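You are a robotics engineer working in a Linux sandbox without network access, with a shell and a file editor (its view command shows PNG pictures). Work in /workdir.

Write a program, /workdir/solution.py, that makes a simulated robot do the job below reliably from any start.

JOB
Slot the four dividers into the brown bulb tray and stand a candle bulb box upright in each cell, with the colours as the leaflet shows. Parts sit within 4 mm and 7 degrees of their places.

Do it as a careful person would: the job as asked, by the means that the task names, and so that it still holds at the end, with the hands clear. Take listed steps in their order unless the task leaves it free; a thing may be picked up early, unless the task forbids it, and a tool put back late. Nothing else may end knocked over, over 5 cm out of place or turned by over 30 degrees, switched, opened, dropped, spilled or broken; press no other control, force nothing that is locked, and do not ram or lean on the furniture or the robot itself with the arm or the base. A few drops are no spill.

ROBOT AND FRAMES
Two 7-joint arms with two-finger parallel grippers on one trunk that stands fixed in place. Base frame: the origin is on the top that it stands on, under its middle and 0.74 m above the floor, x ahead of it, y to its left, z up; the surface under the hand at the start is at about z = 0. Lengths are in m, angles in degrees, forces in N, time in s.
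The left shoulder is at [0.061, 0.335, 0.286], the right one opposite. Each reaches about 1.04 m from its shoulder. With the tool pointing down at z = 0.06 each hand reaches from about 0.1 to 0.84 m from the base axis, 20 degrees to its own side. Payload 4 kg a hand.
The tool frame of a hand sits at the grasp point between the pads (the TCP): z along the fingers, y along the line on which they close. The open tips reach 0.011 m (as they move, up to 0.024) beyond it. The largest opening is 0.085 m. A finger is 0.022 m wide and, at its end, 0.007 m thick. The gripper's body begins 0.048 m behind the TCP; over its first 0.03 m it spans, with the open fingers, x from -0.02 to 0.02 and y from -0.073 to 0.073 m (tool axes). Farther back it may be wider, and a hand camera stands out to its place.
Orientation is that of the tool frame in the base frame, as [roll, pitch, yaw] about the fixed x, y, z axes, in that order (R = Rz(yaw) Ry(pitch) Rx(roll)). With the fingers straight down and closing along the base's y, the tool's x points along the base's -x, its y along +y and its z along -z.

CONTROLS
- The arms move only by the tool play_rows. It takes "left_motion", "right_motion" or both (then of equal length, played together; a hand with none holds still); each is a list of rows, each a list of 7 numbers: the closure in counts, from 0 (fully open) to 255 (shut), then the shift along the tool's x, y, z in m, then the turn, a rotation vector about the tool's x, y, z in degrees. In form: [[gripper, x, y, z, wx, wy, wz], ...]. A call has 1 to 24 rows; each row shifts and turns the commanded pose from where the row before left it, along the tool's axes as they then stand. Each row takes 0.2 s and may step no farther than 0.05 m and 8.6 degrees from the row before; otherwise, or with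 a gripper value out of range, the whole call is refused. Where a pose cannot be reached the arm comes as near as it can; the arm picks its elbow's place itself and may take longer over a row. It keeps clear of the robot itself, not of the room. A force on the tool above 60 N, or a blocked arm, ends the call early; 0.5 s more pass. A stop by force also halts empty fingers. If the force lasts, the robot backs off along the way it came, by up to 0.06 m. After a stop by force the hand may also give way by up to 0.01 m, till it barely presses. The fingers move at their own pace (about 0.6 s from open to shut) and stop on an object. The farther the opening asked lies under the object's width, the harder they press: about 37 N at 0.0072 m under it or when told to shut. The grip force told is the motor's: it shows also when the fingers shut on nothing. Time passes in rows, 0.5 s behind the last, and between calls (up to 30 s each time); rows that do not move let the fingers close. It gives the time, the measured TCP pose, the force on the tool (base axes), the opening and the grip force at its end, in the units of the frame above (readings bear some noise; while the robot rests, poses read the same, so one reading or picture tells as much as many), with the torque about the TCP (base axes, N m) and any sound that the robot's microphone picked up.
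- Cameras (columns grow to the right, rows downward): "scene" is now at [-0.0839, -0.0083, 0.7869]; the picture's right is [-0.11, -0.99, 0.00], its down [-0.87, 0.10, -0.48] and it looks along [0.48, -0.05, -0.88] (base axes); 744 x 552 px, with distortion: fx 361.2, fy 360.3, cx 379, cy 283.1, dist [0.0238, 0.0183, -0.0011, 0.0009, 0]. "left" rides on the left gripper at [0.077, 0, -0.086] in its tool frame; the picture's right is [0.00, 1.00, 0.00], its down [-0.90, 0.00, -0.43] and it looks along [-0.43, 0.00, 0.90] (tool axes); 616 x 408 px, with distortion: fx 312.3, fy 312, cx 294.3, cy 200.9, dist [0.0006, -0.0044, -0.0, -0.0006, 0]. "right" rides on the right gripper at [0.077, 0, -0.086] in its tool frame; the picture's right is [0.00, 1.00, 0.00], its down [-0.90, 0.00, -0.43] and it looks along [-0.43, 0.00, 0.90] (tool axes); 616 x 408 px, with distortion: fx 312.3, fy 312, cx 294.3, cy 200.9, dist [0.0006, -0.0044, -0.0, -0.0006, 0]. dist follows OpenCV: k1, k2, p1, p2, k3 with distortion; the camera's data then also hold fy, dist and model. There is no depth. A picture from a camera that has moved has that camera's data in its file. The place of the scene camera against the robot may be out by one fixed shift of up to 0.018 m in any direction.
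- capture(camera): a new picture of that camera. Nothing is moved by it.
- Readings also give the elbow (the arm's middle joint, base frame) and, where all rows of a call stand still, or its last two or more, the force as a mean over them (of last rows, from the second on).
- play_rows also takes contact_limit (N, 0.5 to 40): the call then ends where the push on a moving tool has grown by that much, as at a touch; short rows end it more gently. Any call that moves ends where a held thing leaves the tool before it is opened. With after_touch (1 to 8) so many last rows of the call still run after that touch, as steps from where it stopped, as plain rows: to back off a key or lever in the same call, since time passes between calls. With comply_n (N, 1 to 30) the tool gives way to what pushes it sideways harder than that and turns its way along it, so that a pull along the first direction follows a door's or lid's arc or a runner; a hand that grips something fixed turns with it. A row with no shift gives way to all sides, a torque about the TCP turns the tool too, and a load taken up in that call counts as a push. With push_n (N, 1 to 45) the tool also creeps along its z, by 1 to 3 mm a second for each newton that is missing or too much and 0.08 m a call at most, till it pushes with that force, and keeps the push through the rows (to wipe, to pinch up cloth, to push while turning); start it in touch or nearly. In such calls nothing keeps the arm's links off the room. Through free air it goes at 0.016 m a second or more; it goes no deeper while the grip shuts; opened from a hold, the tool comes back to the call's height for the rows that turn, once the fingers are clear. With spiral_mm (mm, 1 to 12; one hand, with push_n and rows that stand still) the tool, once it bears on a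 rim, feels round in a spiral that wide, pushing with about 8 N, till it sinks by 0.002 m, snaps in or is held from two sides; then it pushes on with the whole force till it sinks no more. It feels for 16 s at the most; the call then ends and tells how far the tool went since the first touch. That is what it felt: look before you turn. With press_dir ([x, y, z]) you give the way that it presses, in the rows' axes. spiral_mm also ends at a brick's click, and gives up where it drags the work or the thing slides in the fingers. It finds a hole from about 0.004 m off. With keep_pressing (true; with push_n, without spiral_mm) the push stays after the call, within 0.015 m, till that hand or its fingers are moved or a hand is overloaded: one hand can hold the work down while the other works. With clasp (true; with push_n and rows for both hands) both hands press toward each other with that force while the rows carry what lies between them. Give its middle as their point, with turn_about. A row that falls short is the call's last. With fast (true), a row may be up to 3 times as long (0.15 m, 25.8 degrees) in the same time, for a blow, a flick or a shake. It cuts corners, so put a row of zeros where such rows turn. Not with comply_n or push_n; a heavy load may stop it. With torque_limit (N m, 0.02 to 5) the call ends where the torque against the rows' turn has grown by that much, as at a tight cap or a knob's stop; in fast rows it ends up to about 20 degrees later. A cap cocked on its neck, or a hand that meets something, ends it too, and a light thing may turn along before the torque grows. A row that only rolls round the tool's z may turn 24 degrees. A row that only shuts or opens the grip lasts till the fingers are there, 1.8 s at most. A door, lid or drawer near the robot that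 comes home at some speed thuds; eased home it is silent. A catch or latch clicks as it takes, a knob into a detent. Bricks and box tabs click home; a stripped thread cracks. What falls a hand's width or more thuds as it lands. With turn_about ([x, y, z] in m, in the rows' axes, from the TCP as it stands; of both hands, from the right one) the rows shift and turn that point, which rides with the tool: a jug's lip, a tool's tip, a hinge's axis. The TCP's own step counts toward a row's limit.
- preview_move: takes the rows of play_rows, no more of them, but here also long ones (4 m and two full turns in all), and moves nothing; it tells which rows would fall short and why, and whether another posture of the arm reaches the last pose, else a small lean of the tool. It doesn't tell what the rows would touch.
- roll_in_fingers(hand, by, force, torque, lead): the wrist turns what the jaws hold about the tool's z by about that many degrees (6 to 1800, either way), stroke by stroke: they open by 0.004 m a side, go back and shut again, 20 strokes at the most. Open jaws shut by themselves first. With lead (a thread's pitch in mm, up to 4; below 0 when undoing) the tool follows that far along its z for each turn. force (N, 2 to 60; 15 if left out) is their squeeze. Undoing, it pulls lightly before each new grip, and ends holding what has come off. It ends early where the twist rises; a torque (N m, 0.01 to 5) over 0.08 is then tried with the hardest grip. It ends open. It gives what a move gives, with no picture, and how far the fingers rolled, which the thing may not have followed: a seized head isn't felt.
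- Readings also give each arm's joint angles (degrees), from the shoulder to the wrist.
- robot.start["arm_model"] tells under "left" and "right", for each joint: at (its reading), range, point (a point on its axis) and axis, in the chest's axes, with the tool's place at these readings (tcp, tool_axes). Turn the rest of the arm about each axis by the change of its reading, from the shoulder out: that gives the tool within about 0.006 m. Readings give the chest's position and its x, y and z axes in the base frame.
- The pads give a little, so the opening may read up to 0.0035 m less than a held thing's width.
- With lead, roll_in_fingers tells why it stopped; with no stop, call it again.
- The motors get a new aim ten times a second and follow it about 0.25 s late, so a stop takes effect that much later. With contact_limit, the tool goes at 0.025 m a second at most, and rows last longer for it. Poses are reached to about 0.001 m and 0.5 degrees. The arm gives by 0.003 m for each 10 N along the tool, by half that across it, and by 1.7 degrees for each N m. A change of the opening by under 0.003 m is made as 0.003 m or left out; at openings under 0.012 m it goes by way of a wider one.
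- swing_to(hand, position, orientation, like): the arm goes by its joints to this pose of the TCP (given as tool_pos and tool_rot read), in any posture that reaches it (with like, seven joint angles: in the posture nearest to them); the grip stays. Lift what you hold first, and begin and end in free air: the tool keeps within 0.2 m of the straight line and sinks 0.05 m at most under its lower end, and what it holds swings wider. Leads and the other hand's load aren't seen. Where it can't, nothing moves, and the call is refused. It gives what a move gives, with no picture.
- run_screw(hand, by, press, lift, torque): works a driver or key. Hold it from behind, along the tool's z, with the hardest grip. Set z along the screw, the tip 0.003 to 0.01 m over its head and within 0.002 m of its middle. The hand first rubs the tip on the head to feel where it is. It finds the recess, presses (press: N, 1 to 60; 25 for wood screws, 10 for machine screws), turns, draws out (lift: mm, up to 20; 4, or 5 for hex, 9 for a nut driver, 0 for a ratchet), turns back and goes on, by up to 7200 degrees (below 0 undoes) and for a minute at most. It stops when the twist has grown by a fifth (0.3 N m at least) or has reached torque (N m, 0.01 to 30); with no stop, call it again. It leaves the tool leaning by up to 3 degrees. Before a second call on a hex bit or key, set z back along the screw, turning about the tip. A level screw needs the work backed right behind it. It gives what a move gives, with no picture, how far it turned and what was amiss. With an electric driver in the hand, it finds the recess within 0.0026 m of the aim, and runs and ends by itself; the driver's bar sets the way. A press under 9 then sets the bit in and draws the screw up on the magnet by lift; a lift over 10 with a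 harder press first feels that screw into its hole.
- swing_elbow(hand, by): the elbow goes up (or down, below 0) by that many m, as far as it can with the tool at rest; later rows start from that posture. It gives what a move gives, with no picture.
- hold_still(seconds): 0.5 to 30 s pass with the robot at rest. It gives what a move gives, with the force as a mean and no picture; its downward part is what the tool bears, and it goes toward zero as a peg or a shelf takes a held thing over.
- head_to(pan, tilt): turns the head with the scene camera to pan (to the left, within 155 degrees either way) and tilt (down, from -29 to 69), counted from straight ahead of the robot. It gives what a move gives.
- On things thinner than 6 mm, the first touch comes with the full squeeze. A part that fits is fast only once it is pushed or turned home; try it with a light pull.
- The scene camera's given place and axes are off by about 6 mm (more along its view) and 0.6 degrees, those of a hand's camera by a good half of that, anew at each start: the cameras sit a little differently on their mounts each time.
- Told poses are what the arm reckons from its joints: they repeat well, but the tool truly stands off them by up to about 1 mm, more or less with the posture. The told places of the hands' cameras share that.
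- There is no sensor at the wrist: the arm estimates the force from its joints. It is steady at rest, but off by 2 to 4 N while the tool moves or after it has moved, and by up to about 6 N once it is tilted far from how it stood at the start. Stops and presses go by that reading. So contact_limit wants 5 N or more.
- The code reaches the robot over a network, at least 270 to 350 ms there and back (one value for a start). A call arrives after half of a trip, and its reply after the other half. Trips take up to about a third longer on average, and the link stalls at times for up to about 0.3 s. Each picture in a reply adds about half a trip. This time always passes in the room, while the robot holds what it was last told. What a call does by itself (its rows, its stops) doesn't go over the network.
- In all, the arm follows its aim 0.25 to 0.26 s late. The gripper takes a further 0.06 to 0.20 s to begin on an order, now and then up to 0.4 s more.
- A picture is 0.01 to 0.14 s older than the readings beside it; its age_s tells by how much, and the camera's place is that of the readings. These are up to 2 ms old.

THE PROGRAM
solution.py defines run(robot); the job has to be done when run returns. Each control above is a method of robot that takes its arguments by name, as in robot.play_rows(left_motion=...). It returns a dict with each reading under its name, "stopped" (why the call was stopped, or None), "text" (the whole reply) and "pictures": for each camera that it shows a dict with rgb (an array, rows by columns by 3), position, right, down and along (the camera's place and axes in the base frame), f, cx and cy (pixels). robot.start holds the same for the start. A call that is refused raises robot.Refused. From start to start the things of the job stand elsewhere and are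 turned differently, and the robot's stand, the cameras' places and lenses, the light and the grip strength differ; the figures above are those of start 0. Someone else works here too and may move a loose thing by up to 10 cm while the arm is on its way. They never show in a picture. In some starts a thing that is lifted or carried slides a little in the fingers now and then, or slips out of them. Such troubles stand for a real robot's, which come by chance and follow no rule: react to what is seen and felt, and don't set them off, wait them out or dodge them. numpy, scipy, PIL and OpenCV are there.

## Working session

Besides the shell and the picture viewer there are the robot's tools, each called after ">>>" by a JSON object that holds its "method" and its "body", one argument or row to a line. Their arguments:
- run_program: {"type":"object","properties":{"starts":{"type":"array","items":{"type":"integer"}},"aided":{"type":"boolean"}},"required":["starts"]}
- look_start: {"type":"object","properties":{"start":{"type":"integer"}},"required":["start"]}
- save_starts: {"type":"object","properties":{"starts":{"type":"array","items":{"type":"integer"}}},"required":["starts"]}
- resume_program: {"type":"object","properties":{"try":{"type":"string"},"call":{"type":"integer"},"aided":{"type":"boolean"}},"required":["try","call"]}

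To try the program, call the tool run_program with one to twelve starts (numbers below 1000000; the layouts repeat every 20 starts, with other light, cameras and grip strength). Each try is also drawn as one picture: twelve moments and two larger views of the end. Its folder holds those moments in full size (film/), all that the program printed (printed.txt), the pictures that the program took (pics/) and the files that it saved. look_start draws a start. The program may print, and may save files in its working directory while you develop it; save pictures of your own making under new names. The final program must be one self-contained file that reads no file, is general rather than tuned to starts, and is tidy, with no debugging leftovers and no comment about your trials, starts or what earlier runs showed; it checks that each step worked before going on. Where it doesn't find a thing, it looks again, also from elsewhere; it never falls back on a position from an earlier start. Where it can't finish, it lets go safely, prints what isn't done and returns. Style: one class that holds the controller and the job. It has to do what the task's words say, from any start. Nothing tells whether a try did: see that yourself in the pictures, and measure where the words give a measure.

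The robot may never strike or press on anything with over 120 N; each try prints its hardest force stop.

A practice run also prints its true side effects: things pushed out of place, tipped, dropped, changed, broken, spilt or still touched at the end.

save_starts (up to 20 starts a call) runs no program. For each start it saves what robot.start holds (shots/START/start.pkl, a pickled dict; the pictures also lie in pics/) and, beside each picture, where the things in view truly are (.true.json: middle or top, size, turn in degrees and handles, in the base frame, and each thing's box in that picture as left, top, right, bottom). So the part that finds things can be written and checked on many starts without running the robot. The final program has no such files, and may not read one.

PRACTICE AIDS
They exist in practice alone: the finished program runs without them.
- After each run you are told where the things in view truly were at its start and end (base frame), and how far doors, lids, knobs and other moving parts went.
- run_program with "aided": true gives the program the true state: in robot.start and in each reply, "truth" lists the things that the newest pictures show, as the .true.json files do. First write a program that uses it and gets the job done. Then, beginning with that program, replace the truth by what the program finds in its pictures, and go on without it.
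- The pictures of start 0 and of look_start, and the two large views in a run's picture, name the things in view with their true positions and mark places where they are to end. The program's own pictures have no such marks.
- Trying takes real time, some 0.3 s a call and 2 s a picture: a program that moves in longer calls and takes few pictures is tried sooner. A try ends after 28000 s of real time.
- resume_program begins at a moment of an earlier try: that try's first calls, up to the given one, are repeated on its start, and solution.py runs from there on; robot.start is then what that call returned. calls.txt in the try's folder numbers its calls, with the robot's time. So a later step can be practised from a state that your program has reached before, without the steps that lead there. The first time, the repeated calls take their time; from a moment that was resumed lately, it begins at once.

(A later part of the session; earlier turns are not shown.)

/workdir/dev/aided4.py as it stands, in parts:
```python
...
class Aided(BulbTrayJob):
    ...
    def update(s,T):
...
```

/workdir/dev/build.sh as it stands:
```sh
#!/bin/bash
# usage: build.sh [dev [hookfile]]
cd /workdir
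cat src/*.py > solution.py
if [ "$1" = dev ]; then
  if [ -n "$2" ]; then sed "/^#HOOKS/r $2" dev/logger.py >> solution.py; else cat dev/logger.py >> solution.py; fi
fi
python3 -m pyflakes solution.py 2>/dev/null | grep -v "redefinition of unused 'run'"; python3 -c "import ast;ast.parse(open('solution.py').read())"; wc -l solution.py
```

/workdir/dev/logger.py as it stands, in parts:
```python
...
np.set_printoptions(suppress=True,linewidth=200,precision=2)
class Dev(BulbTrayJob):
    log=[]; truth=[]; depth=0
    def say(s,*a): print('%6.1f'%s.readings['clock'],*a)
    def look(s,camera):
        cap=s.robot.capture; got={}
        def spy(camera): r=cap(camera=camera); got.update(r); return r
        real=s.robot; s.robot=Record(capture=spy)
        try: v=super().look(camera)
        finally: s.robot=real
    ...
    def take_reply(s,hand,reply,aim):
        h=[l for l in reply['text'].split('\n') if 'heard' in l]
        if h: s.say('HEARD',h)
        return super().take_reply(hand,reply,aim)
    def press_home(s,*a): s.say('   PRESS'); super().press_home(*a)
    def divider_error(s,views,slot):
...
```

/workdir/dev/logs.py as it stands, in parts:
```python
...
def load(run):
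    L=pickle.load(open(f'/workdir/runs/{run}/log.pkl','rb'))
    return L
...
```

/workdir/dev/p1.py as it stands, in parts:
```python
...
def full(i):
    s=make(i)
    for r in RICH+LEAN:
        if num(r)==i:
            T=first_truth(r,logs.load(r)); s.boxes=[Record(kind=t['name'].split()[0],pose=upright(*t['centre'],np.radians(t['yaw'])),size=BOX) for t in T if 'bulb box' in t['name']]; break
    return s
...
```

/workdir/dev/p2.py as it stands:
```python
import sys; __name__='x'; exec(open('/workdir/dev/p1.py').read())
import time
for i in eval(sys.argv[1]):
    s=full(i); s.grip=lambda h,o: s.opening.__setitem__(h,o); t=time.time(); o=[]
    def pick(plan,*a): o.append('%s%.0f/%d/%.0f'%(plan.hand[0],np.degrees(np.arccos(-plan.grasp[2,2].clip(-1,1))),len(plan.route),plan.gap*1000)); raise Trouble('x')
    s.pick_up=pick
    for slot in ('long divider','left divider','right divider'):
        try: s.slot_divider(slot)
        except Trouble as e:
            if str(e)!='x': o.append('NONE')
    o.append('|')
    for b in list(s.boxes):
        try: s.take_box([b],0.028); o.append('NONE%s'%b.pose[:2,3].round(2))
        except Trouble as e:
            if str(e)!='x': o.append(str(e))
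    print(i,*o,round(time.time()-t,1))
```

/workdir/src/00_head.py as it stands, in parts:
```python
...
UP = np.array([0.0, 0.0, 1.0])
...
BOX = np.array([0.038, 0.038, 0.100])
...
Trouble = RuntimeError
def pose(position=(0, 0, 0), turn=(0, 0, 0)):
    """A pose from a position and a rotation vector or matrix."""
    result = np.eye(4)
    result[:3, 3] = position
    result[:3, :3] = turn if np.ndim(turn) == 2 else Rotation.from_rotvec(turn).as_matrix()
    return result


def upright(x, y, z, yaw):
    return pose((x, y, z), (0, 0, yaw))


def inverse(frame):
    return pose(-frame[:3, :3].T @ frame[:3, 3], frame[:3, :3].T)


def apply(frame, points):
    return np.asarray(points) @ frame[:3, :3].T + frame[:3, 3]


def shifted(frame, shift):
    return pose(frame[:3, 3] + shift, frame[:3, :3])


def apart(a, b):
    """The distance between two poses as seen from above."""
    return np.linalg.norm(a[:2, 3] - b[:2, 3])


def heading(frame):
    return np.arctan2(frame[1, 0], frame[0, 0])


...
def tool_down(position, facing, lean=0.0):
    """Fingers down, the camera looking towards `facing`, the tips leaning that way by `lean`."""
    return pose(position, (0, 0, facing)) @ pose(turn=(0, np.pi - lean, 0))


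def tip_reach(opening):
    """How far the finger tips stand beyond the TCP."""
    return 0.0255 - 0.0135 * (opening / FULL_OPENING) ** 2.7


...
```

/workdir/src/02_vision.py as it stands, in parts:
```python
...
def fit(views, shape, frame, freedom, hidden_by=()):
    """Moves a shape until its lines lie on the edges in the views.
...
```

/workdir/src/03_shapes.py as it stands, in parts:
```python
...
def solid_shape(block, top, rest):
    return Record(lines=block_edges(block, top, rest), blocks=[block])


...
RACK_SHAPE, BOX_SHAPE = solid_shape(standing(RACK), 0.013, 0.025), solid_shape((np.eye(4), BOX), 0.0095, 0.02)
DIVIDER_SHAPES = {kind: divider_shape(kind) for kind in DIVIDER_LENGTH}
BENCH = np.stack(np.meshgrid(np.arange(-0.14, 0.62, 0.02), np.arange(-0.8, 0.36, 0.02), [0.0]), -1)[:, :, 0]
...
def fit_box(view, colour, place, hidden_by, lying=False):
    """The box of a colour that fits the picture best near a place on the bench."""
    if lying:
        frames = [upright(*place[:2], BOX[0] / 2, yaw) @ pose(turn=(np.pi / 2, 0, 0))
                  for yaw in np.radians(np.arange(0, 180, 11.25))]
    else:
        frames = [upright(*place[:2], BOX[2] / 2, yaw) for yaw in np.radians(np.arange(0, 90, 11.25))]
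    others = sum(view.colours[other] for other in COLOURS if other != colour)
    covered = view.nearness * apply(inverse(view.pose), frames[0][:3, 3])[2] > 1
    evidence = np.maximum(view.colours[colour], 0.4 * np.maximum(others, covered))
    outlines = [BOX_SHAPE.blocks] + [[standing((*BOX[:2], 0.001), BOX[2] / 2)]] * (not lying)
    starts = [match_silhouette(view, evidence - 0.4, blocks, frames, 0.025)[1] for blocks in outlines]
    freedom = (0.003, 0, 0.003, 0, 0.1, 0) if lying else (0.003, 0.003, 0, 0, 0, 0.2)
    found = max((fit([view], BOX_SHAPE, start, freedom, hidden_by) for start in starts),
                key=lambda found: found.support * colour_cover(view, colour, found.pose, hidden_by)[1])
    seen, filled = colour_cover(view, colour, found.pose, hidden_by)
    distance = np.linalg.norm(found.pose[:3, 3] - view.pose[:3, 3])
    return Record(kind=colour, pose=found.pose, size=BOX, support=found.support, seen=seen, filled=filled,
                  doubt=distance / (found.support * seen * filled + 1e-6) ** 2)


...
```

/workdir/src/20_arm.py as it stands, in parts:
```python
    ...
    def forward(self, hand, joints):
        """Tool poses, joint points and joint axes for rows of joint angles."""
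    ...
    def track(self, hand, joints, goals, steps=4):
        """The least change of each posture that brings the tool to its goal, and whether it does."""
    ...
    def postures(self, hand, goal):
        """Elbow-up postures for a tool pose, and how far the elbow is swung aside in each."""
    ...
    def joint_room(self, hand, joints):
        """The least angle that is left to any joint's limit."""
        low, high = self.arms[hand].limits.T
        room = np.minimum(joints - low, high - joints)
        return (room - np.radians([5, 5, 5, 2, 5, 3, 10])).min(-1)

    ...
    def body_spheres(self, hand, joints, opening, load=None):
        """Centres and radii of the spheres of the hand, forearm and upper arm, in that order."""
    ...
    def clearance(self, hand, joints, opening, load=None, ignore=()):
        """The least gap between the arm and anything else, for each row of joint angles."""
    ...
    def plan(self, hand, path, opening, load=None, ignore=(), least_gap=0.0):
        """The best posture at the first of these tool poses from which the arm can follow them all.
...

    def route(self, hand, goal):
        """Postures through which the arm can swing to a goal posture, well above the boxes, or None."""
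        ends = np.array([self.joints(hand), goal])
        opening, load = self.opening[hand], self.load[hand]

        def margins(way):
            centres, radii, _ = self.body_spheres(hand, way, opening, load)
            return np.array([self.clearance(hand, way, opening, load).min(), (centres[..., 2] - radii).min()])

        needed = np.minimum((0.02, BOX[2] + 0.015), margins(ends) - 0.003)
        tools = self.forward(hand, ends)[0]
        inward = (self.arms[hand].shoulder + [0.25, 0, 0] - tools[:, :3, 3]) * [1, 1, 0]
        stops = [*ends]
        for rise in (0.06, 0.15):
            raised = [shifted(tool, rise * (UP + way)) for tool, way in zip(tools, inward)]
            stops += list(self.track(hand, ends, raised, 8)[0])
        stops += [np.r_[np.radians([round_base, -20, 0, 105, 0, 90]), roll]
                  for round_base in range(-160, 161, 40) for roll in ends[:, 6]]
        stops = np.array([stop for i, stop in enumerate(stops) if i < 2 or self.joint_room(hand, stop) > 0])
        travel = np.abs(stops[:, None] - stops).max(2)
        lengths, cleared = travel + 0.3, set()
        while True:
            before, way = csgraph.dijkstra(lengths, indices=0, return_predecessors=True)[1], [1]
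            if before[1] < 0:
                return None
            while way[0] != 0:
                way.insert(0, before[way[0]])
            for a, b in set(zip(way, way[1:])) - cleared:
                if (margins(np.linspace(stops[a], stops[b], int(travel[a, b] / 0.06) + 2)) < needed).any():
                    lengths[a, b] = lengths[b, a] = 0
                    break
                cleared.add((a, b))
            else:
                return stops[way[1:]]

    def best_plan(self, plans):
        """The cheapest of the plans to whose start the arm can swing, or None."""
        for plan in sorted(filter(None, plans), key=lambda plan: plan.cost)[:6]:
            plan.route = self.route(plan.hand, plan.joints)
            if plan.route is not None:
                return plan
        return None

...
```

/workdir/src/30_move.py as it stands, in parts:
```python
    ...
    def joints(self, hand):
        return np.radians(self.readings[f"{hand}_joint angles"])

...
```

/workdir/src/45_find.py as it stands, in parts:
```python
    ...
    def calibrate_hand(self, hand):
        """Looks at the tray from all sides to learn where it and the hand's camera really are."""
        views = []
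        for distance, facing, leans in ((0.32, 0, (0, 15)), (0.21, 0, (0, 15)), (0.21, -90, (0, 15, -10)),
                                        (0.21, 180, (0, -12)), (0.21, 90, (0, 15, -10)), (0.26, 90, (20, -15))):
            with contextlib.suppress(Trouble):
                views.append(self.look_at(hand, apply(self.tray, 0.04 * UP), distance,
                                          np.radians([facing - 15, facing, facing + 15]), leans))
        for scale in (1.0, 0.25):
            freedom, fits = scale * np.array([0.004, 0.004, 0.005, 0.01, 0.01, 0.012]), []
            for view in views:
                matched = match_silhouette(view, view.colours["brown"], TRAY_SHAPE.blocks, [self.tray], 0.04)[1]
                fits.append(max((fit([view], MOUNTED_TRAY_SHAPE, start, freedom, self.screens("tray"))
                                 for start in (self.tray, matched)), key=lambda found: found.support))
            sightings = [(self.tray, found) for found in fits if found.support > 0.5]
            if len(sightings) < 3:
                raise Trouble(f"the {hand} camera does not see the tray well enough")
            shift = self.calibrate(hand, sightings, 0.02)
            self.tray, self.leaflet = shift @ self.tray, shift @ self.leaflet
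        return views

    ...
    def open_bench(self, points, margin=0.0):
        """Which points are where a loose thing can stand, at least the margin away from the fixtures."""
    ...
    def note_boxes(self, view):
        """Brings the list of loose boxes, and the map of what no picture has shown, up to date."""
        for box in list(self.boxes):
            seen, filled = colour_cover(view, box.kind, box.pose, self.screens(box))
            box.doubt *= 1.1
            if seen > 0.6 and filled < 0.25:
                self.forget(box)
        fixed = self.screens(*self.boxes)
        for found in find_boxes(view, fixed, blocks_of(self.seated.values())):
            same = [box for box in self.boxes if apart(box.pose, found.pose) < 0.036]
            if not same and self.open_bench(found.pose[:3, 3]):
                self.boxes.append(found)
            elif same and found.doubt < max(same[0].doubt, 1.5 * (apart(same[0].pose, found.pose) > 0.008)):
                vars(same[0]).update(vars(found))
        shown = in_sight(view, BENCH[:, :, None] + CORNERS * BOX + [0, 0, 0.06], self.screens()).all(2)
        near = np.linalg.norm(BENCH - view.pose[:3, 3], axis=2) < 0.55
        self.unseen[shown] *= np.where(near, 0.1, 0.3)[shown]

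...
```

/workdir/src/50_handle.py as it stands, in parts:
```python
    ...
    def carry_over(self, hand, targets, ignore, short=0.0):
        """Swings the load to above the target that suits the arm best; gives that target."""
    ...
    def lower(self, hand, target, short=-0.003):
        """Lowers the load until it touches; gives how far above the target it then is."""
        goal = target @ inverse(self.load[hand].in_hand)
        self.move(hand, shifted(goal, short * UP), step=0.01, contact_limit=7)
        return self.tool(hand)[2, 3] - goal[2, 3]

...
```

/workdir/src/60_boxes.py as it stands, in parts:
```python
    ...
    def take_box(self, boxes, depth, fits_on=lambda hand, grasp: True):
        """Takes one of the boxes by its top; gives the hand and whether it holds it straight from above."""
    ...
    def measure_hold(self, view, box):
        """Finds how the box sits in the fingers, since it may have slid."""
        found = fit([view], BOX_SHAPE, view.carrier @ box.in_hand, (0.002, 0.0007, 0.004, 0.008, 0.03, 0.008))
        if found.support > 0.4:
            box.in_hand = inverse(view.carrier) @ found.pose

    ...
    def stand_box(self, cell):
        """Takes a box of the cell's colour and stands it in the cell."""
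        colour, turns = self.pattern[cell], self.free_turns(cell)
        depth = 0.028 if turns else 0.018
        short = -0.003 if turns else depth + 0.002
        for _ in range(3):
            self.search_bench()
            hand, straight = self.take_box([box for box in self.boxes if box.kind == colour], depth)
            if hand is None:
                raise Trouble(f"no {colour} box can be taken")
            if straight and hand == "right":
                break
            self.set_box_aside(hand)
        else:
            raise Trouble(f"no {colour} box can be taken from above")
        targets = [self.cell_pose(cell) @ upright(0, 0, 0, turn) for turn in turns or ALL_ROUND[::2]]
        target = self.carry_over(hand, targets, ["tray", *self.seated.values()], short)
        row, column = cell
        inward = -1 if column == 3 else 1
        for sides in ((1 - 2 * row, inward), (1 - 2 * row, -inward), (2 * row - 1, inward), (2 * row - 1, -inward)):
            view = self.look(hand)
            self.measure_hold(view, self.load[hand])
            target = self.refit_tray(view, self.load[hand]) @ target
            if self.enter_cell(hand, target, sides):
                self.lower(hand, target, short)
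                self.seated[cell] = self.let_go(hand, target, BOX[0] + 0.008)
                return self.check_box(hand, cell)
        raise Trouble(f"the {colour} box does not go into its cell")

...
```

```bash
cd /workdir && cat > dev/ed.py <<'E'
def sub(f,a,b):
    f='/workdir/src/'+f if '/' not in f else f
    import glob; f=glob.glob(f+'*')[0]
    s=open(f).read(); assert s.count(a)==1,(f,s.count(a),a); open(f,'w').write(s.replace(a,b))
E
python3 - <<'E'
exec(open('/workdir/dev/ed.py').read())
sub('03','''DIVIDER_SHAPES = {''','''SQUEEZED_BOX_SHAPE = solid_shape((np.eye(4), BOX - [0, 0.0012, 0]), 0.0095, 0.02)
DIVIDER_SHAPES = {''')
sub('60','''        found = fit([view], BOX_SHAPE, view.carrier @ box.in_hand, (0.002, 0.0007, 0.004, 0.008, 0.03, 0.008))
        if found.support > 0.4:''','''        found = max((fit([view], SQUEEZED_BOX_SHAPE, shifted(view.carrier @ box.in_hand, -sunk * UP),
                         (0.002, 0.0007, 0.004, 0.008, 0.03, 0.008)) for sunk in (0, 0.006, 0.012)),
                    key=lambda found: found.support)
        if found.support > 0.45:''')
sub('20','''            raised = [shifted(tool, rise * (UP + way)) for tool, way in zip(tools, inward)]
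            stops += list(self.track(hand, ends, raised, 8)[0])
''','''            for ways in (UP + inward, -tools[:, :3, 2]):
                raised = [shifted(tool, rise * way) for tool, way in zip(tools, ways)]
                stops += list(self.track(hand, ends, raised, 8)[0])
''')
sub('45','''(0.21, 180, (0, -12)), (0.21, 90, (0, 15, -10)), (0.26, 90, (20, -15))):''','''(0.21, 180, (0, -12)), (0.21, 90, (0, 15, -10)), (0.24, 90, (28, -20)),
                                        (0.24, -90, (28, -20))):''')
sub('45','''            box.doubt *= 1.1
''','''            box.age += 1
''')
sub('45','''            elif same and found.doubt < max(same[0].doubt, 1.5 * (apart(same[0].pose, found.pose) > 0.008)):
                vars(same[0]).update(vars(found))''','''            elif same:
                moved = apart(same[0].pose, found.pose) > 0.008 and found.doubt < 1.5
                if moved or found.doubt < min(same[0].doubt * 1.1 ** same[0].age, max(same[0].doubt, 3)):
                    vars(same[0]).update(vars(found))''')
sub('03','''doubt=distance / (found.support * seen * filled + 1e-6) ** 2)''','''doubt=distance / (found.support * seen * filled + 1e-6) ** 2, age=0)''')
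sub('60','''        depth = 0.028 if turns else 0.018
        short = -0.003 if turns else depth + 0.002
''','''        depth = 0.028 if turns else 0.018
''')
sub('60','''        target = self.carry_over(hand, targets, ["tray", *self.seated.values()], short)
''','''        target = self.carry_over(hand, targets, ["tray", *self.seated.values()], 0 if turns else depth)
''')
sub('60','''                self.lower(hand, target, short)
''','''                tips = apply(inverse(self.load[hand].in_hand), tip_reach(BOX[0]) * UP)[2]
                self.lower(hand, target, -0.003 if turns else BOX[2] / 2 - tips + 0.002)
''')
E
python3 dev/p2.py "[12,9,11]"; python3 -c "
exec(open('/workdir/src/00_head.py').read()); print(tip_reach(0.038),tip_reach(0.046),tip_reach(0.056))"
```

```text
12 l0/1/14 l15/1/13 l15/1/13 | NONE[-0.03 -0.27] r12/1/12 r0/1/18 r0/1/50 r24/1/20 r0/1/53 r0/1/26 r12/1/49 16.5
9 l0/1/13 l0/1/13 l0/1/13 | r24/1/39 r12/2/59 r12/1/37 r0/1/48 r0/1/33 r0/1/44 r0/1/35 r0/1/10 4.8
11 l0/1/13 l0/1/13 l0/1/13 | r0/1/59 r0/1/21 r0/1/55 r40/1/5 r0/1/63 r0/1/40 r0/1/45 r0/1/30 2.3
0.02396425758179494 0.022927538909501357 0.021124674758741878
```

```bash
cd /workdir && cat > dev/p3.py <<'E'
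import sys; __name__='x'; exec(open('/workdir/dev/p1.py').read())
s=full(12); h='right'; s.opening[h]=0.056
b=min(s.boxes,key=lambda b:np.linalg.norm(b.pose[:2,3]-(-0.03,-0.27)))
for l in (32,40,52):
    G=b.pose@tool_down((0,0,0.034),np.pi,np.radians(l))@pose((0,0,-0.0118)); hov=shifted(G,-0.09*G[:3,2]+[0,0,0.04])
    p=s.plan(h,[hov,G],0.056,ignore=[b]); load=Record(in_hand=inverse(G)@b.pose,size=BOX)
    print(l,p.gap,np.degrees(p.joints),s.clearance(h,p.joints[None],0.056),s.route(h,p.joints) is not None,'load',s.plan(h,[hov,shifted(G,0.03*UP)],0.056,load,[b]) is not None)
    for J in s.postures(h,hov)[0][:1]: print(s.clearance(h,J[None],0.056,load,[b]))
    for base in (120,160):
        a=np.r_[np.radians([base,-20,0,105,0,90]),p.joints[6]]; print(s.forward(h,a[None])[0][0][:3,3],(1000*s.clearance(h,np.linspace(a,p.joints,12),0.056)).round())
print([ (1000*s.clearance(h,np.radians([[base,-20,0,105,0,90,0]]),0.056)).round()[0] for base in range(-160,161,20)], np.degrees(s.joints(h)))
E
python3 dev/p3.py
```

```text
32 0.024385177288639745 [151.98  13.98 -25.62 122.77  10.68  76.85   2.9 ] [0.05] False load True
[0.05]
[-0.04 -0.16  0.4 ] [16. 26. 34. 49. 69. 92. 95. 88. 79. 69. 58. 46.]
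[-0.12 -0.26  0.4 ] [ 94. 100. 106. 112. 108. 102.  95.  88.  79.  69.  58.  46.]
40 0.02451911918648994 [158.72  22.75 -21.5  118.18  11.71  81.17  -0.74] [0.06] False load True
[0.06]
[-0.04 -0.16  0.4 ] [ 16.  22.  29.  44.  65.  91. 103.  96.  88.  78.  67.  56.]
[-0.12 -0.26  0.4 ] [ 94. 103. 112. 114. 111. 108. 103.  96.  88.  78.  67.  56.]
52 0.024895249414823545 [164.98  35.26 -17.07 111.16  12.22  87.84  -3.39] [0.07] False load True
[0.07]
[-0.04 -0.16  0.4 ] [ 16.  17.  21.  39.  64.  87. 103. 107.  99.  90.  80.  69.]
[-0.12 -0.26  0.4 ] [ 94. 107. 119. 117. 115. 113. 112. 107.  99.  90.  80.  69.]
[np.float64(64.0), np.float64(-3.0), np.float64(-56.0), np.float64(-88.0), np.float64(-87.0), np.float64(-55.0), np.float64(-1.0), np.float64(67.0), np.float64(124.0), np.float64(84.0), np.float64(41.0), np.float64(11.0), np.float64(-5.0), np.float64(-3.0), np.float64(16.0), np.float64(50.0), np.float64(94.0)] [ -0.1   -6.01   0.16  98.7    0.02  87.31 140.26]
```

```bash
cd /workdir && python3 - <<'E'
exec(open('/workdir/dev/ed.py').read())
sub('20','''        stops += [np.r_[np.radians([round_base, -20, 0, 105, 0, 90]), roll]
                  for round_base in range(-160, 161, 40) for roll in ends[:, 6]]''','''        stops += [np.radians([round_base, -20, 0, 115, 0, 85, roll])
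                  for round_base in range(-160, 161, 40) for roll in (-90, 0, 90)]''')
E
python3 dev/p2.py "[12,9,11]"; cat > dev/p4.py <<'E'
import sys; __name__='x'; exec(open('/workdir/dev/p1.py').read())
import time
rng=np.random.default_rng(int(sys.argv[1])); bad=0; n=0
for it in range(45):
    i=rng.integers(20); s=full(i); s.grip=lambda h,o: s.opening.__setitem__(h,o); s.dividers=[]
    while True:
        xy=np.array([rng.uniform(-0.1,0.15),rng.uniform(-0.5,0.2),0])
        if s.open_bench(xy,0.035) and np.linalg.norm(xy[:2]-[.061,-.335])>0.1 and all(np.linalg.norm(b.pose[:2,3]-xy[:2])>0.07 for b in s.boxes) and np.linalg.norm(s.rack[:3,3]-xy)>0.13: break
    b=Record(kind='blue',pose=upright(*xy[:2],0.05,rng.uniform(0,6)),size=BOX); s.boxes.append(b); o=[]; t=time.time()
    def pick(plan,*a): o.append('%s%.0f/%d/%.0f'%(plan.hand[0],np.degrees(np.arccos(-plan.grasp[2,2].clip(-1,1))),len(plan.route),plan.gap*1000)); raise Trouble('x')
    s.pick_up=pick
    try: s.take_box([b],0.028); print('NONE',i,xy[:2],round(np.degrees(heading(b.pose))%90),'wall',round(s.wall,2),round(time.time()-t))
    except Trouble as e: print(o[0],end=' ')
E
python3 dev/p4.py 1 > v/o1.txt & python3 dev/p4.py 2; wait; cat v/o1.txt
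```

```text
12 l0/1/14 l15/1/13 l15/1/13 | NONE[-0.03 -0.27] r12/1/12 r0/1/18 r0/1/50 r24/1/20 r0/1/53 r0/1/26 r12/1/49 28.8
9 l0/1/13 l0/1/13 l0/1/13 | r24/1/39 r12/3/24 r12/1/37 r0/1/48 r0/1/33 r0/1/44 r0/1/35 r0/1/10 2.7
11 l0/1/13 l0/1/13 l0/1/13 | r0/1/59 r0/1/21 r0/1/55 r40/1/5 r0/1/63 r0/1/40 r0/1/45 r0/1/30 2.6
r12/3/13 r12/2/44 r0/1/31 r24/2/33 r12/1/37 r24/2/60 r0/2/14 Traceback (most recent call last):
  File "/workdir/dev/p4.py", line 8, in <module>
    if s.open_bench(xy,0.035) and np.linalg.norm(xy[:2]-[.061,-.335])>0.1 and all(np.linalg.norm(b.pose[:2,3]-xy[:2])>0.07 for b in s.boxes) and np.linalg.norm(s.rack[:3,3]-xy)>0.13: break
                                                                                                                                                                ~~~~~~^^^^^^
TypeError: 'NoneType' object is not subscriptable
Traceback (most recent call last):
  File "/workdir/dev/p4.py", line 8, in <module>
    if s.open_bench(xy,0.035) and np.linalg.norm(xy[:2]-[.061,-.335])>0.1 and all(np.linalg.norm(b.pose[:2,3]-xy[:2])>0.07 for b in s.boxes) and np.linalg.norm(s.rack[:3,3]-xy)>0.13: break
                                                                                                                                                                ~~~~~~^^^^^^
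TypeError: 'NoneType' object is not subscriptable
```

```bash
cd /workdir && sed -i 's/np.linalg.norm(s.rack\[:3,3\]-xy)>0.13/(s.rack is None or np.linalg.norm(s.rack[:3,3]-xy)>0.13)/' dev/p4.py && cat >> dev/p3.py <<'E'
print(s.wall)
for roll in (-90,0,90):
  for sh,el,wr in ((-20,115,85),(-20,122,78),(-25,115,90),(-10,130,60)):
    J=np.radians([[base,sh,0,el,0,wr,roll] for base in range(-160,161,20)]); print(roll,sh,el,(1000*s.clearance(h,J,0.056)).round(),s.forward(h,J)[0][8][:3,3])
E
python3 dev/p3.py | tail -13
```

```text
-0.5499999999999999
-90 -20 115 [ 58.  32. -13. -38. -38. -24.   4.  44.  58.  58.  41.  11.  -5.  -3.  16.  50.  58.] [ 0.23 -0.33  0.34]
-90 -20 122 [ 36.  36.  -8. -33. -32. -19.   7.  36.  36.  36.  36.  11.  -5.  -3.  16.  36.  36.] [ 0.22 -0.33  0.31]
-90 -25 115 [ 34.  34.  16.  -6.  -6.   4.  25.  34.  34.  34.  20. -19. -38. -36. -13.  28.  34.] [ 0.2  -0.33  0.36]
-90 -10 130 [ 52.  13. -38. -68. -67. -50. -15.  34.  52.  52.  52.  52.  52.  33.  50.  52.  52.] [ 0.26 -0.33  0.23]
0 -20 115 [ 70.   6. -40. -70. -69. -39.   8.  73.  89.  84.  41.  11.  -5.  -3.  16.  50.  89.] [ 0.23 -0.33  0.34]
0 -20 122 [ 71.  10. -35. -64. -64. -34.  12.  71.  71.  71.  41.  11.  -5.  -3.  16.  50.  71.] [ 0.22 -0.33  0.31]
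0 -25 115 [ 64.  27. -12. -37. -37. -10.  29.  64.  64.  64.  20. -19. -38. -36. -13.  28.  64.] [ 0.2  -0.33  0.36]
0 -10 130 [ 60. -13. -66. -99. -99. -65. -11.  63.  64.  64.  64.  64.  57.   1.  37.  64.  64.] [ 0.26 -0.33  0.23]
90 -20 115 [ 42.   2. -25. -38. -38. -11.  34.  58.  58.  58.  41.  11.  -5.  -3.  16.  50.  58.] [ 0.23 -0.33  0.34]
90 -20 122 [ 36.   5. -20. -33. -32.  -6.  36.  36.  36.  36.  36.  11.  -5.  -3.  16.  36.  36.] [ 0.22 -0.33  0.31]
90 -25 115 [ 34.  23.   3.  -6.  -6.  17.  34.  34.  34.  34.  20. -19. -38. -36. -13.  28.  34.] [ 0.2  -0.33  0.36]
90 -10 130 [ 32. -18. -51. -68. -67. -37.  15.  52.  52.  52.  52.  52.  50.  33.  52.  52.  52.] [ 0.26 -0.33  0.23]
```

```bash
cd /workdir && python3 - <<'E'
exec(open('/workdir/dev/ed.py').read())
s=open('/workdir/src/20_arm.py').read()
i=s.index('    def route(self'); j=s.index('    def best_plan')
s=s[:i]+'''    def route(self, hand, goal):
        """Postures through which the arm can swing to a goal posture, well above the boxes, or None."""
        ends = np.array([self.joints(hand), goal])
        opening, load = self.opening[hand], self.load[hand]

        def margins(way):
            centres, radii, _ = self.body_spheres(hand, way, opening, load)
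            return np.c_[self.clearance(hand, way, opening, load), (centres[..., 2] - radii).min(1)]

        needed = np.minimum((0.02, BOX[2] + 0.015), margins(ends).min(0) - 0.003)
        tools = self.forward(hand, ends)[0]
        inward = (self.arms[hand].shoulder + [0.25, 0, 0] - tools[:, :3, 3]) * [1, 1, 0]
        stops = [np.radians([round_base, shoulder, 0, elbow, 0, 180 - shoulder - elbow, roll])
                 for round_base in range(-160, 161, 40) for shoulder, elbow in ((-20, 105), (-10, 130))
                 for roll in (-90, 90)]
        for rise, ways in itertools.product((0.06, 0.15), (UP + inward, -tools[:, :3, 2])):
            raised = [shifted(tool, rise * way) for tool, way in zip(tools, ways)]
            stops += list(self.track(hand, ends, raised, 8)[0])
        stops = np.array(stops)
        stops = np.vstack([ends, stops[(self.joint_room(hand, stops) > 0) & (margins(stops) >= needed).all(1)]])
        travel = np.abs(stops[:, None] - stops).max(2)
        lengths, cleared = travel + 0.3, set()
        for _ in range(120):
            before, way = csgraph.dijkstra(lengths, indices=0, return_predecessors=True)[1], [1]
            if before[1] < 0:
                break
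            while way[0] != 0:
                way.insert(0, before[way[0]])
            for a, b in sorted(set(zip(way, way[1:])) - cleared, key=min):
                if (margins(np.linspace(stops[a], stops[b], int(travel[a, b] / 0.06) + 2)) < needed).any():
                    lengths[a, b] = lengths[b, a] = 0
                    break
                cleared.add((a, b))
            else:
                return stops[way[1:]]
        return None

'''+s[j:]
open('/workdir/src/20_arm.py','w').write(s)
E
python3 dev/p2.py "[12,9,11]"; python3 dev/p4.py 1 > v/o1.txt & python3 dev/p4.py 2; wait; cat v/o1.txt
```

```text
12 l0/1/14 l15/1/13 l15/1/13 | r32/2/24 r12/1/12 r0/1/18 r0/1/50 r24/1/20 r0/1/53 r0/1/26 r12/1/49 3.6
9 l0/1/13 l0/1/13 l0/1/13 | r24/1/39 r12/3/24 r12/1/37 r0/1/48 r0/1/33 r0/1/44 r0/1/35 r0/1/10 3.1
11 l0/1/13 l0/1/13 l0/1/13 | r0/1/59 r0/1/21 r0/1/55 r40/1/5 r0/1/63 r0/1/40 r0/1/45 r0/1/30 2.5
r12/3/13 r12/2/44 r0/1/31 r24/2/33 r12/1/37 r24/2/60 r0/1/12 r24/1/29 r0/1/16 r12/2/73 r0/1/16 r24/1/13 r12/3/6 r12/3/9 r0/1/30 r0/1/15 r24/1/23 r12/2/44 r12/2/7 r12/2/63 r12/2/58 r0/1/23 r24/2/43 r0/1/20 r0/2/16 r24/2/33 r0/1/40 r0/1/14 r24/1/18 r24/2/37 r24/2/16 r12/4/22 r0/1/32 r0/1/18 r12/2/42 r0/1/27 r12/1/58 r0/1/34 r12/1/12 r24/3/17 r0/1/12 r12/2/51 r65/4/26 r12/3/47 r0/1/27 r0/2/14 r12/3/44 r32/2/24 r12/3/46 r12/1/36 r0/2/23 r0/1/42 r24/3/10 r12/1/13 r24/1/9 r24/2/62 r0/1/38 r12/2/10 r12/4/22 r24/1/8 r0/1/45 r12/1/5 r12/1/42 r24/3/9 r0/1/11 r0/2/20 r24/2/39 r24/3/32 r32/3/0 r12/2/40 r40/3/42 r0/2/3 r0/1/12 r0/1/33 r0/2/60 r12/1/13 r0/1/33 NONE 12 [ 0.03 -0.49] 80 wall -0.55 0
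r24/1/31 r12/2/44 r24/1/10 NONE 4 [ 0.09 -0.48] 64 wall -0.6 1
r12/2/26 r24/1/10 r0/1/9 r40/2/23 r24/2/35 r0/1/18 r40/2/58 r24/1/29 
```

```bash
cd /workdir && python3 - <<'E'
exec(open('/workdir/dev/ed.py').read())
sub('/workdir/dev/logger.py','''    def say(s,*a): print('%6.1f'%s.readings['clock'],*a)
''','''    def say(s,*a): print('%6.1f'%s.readings['clock'],*a,file=SAY,flush=True)
''')
sub('/workdir/dev/logger.py','''class Dev(BulbTrayJob):''','''SAY=open('say.txt','w'); real_print=print
def print(*a,**k):
    if 'file' not in k: real_print('>>>',*a,file=SAY,flush=True); a=[str(x)[:130] for x in a]
    real_print(*a,**k)
class Dev(BulbTrayJob):''')
sub('/workdir/dev/logger.py','''        if h: s.say('HEARD',h)
''','''        if h: s.say('HEARD',h)
        if 'left the tool' in (reply['stopped'] or ''): s.say('SLIPPED',reply['stopped'][:40],reply[hand+'_tool_pos'],'from',s.load[hand] and s.load[hand].pose[:3,3].round(3))
''')
E
dev/build.sh dev
```

```text
1588 solution.py
```

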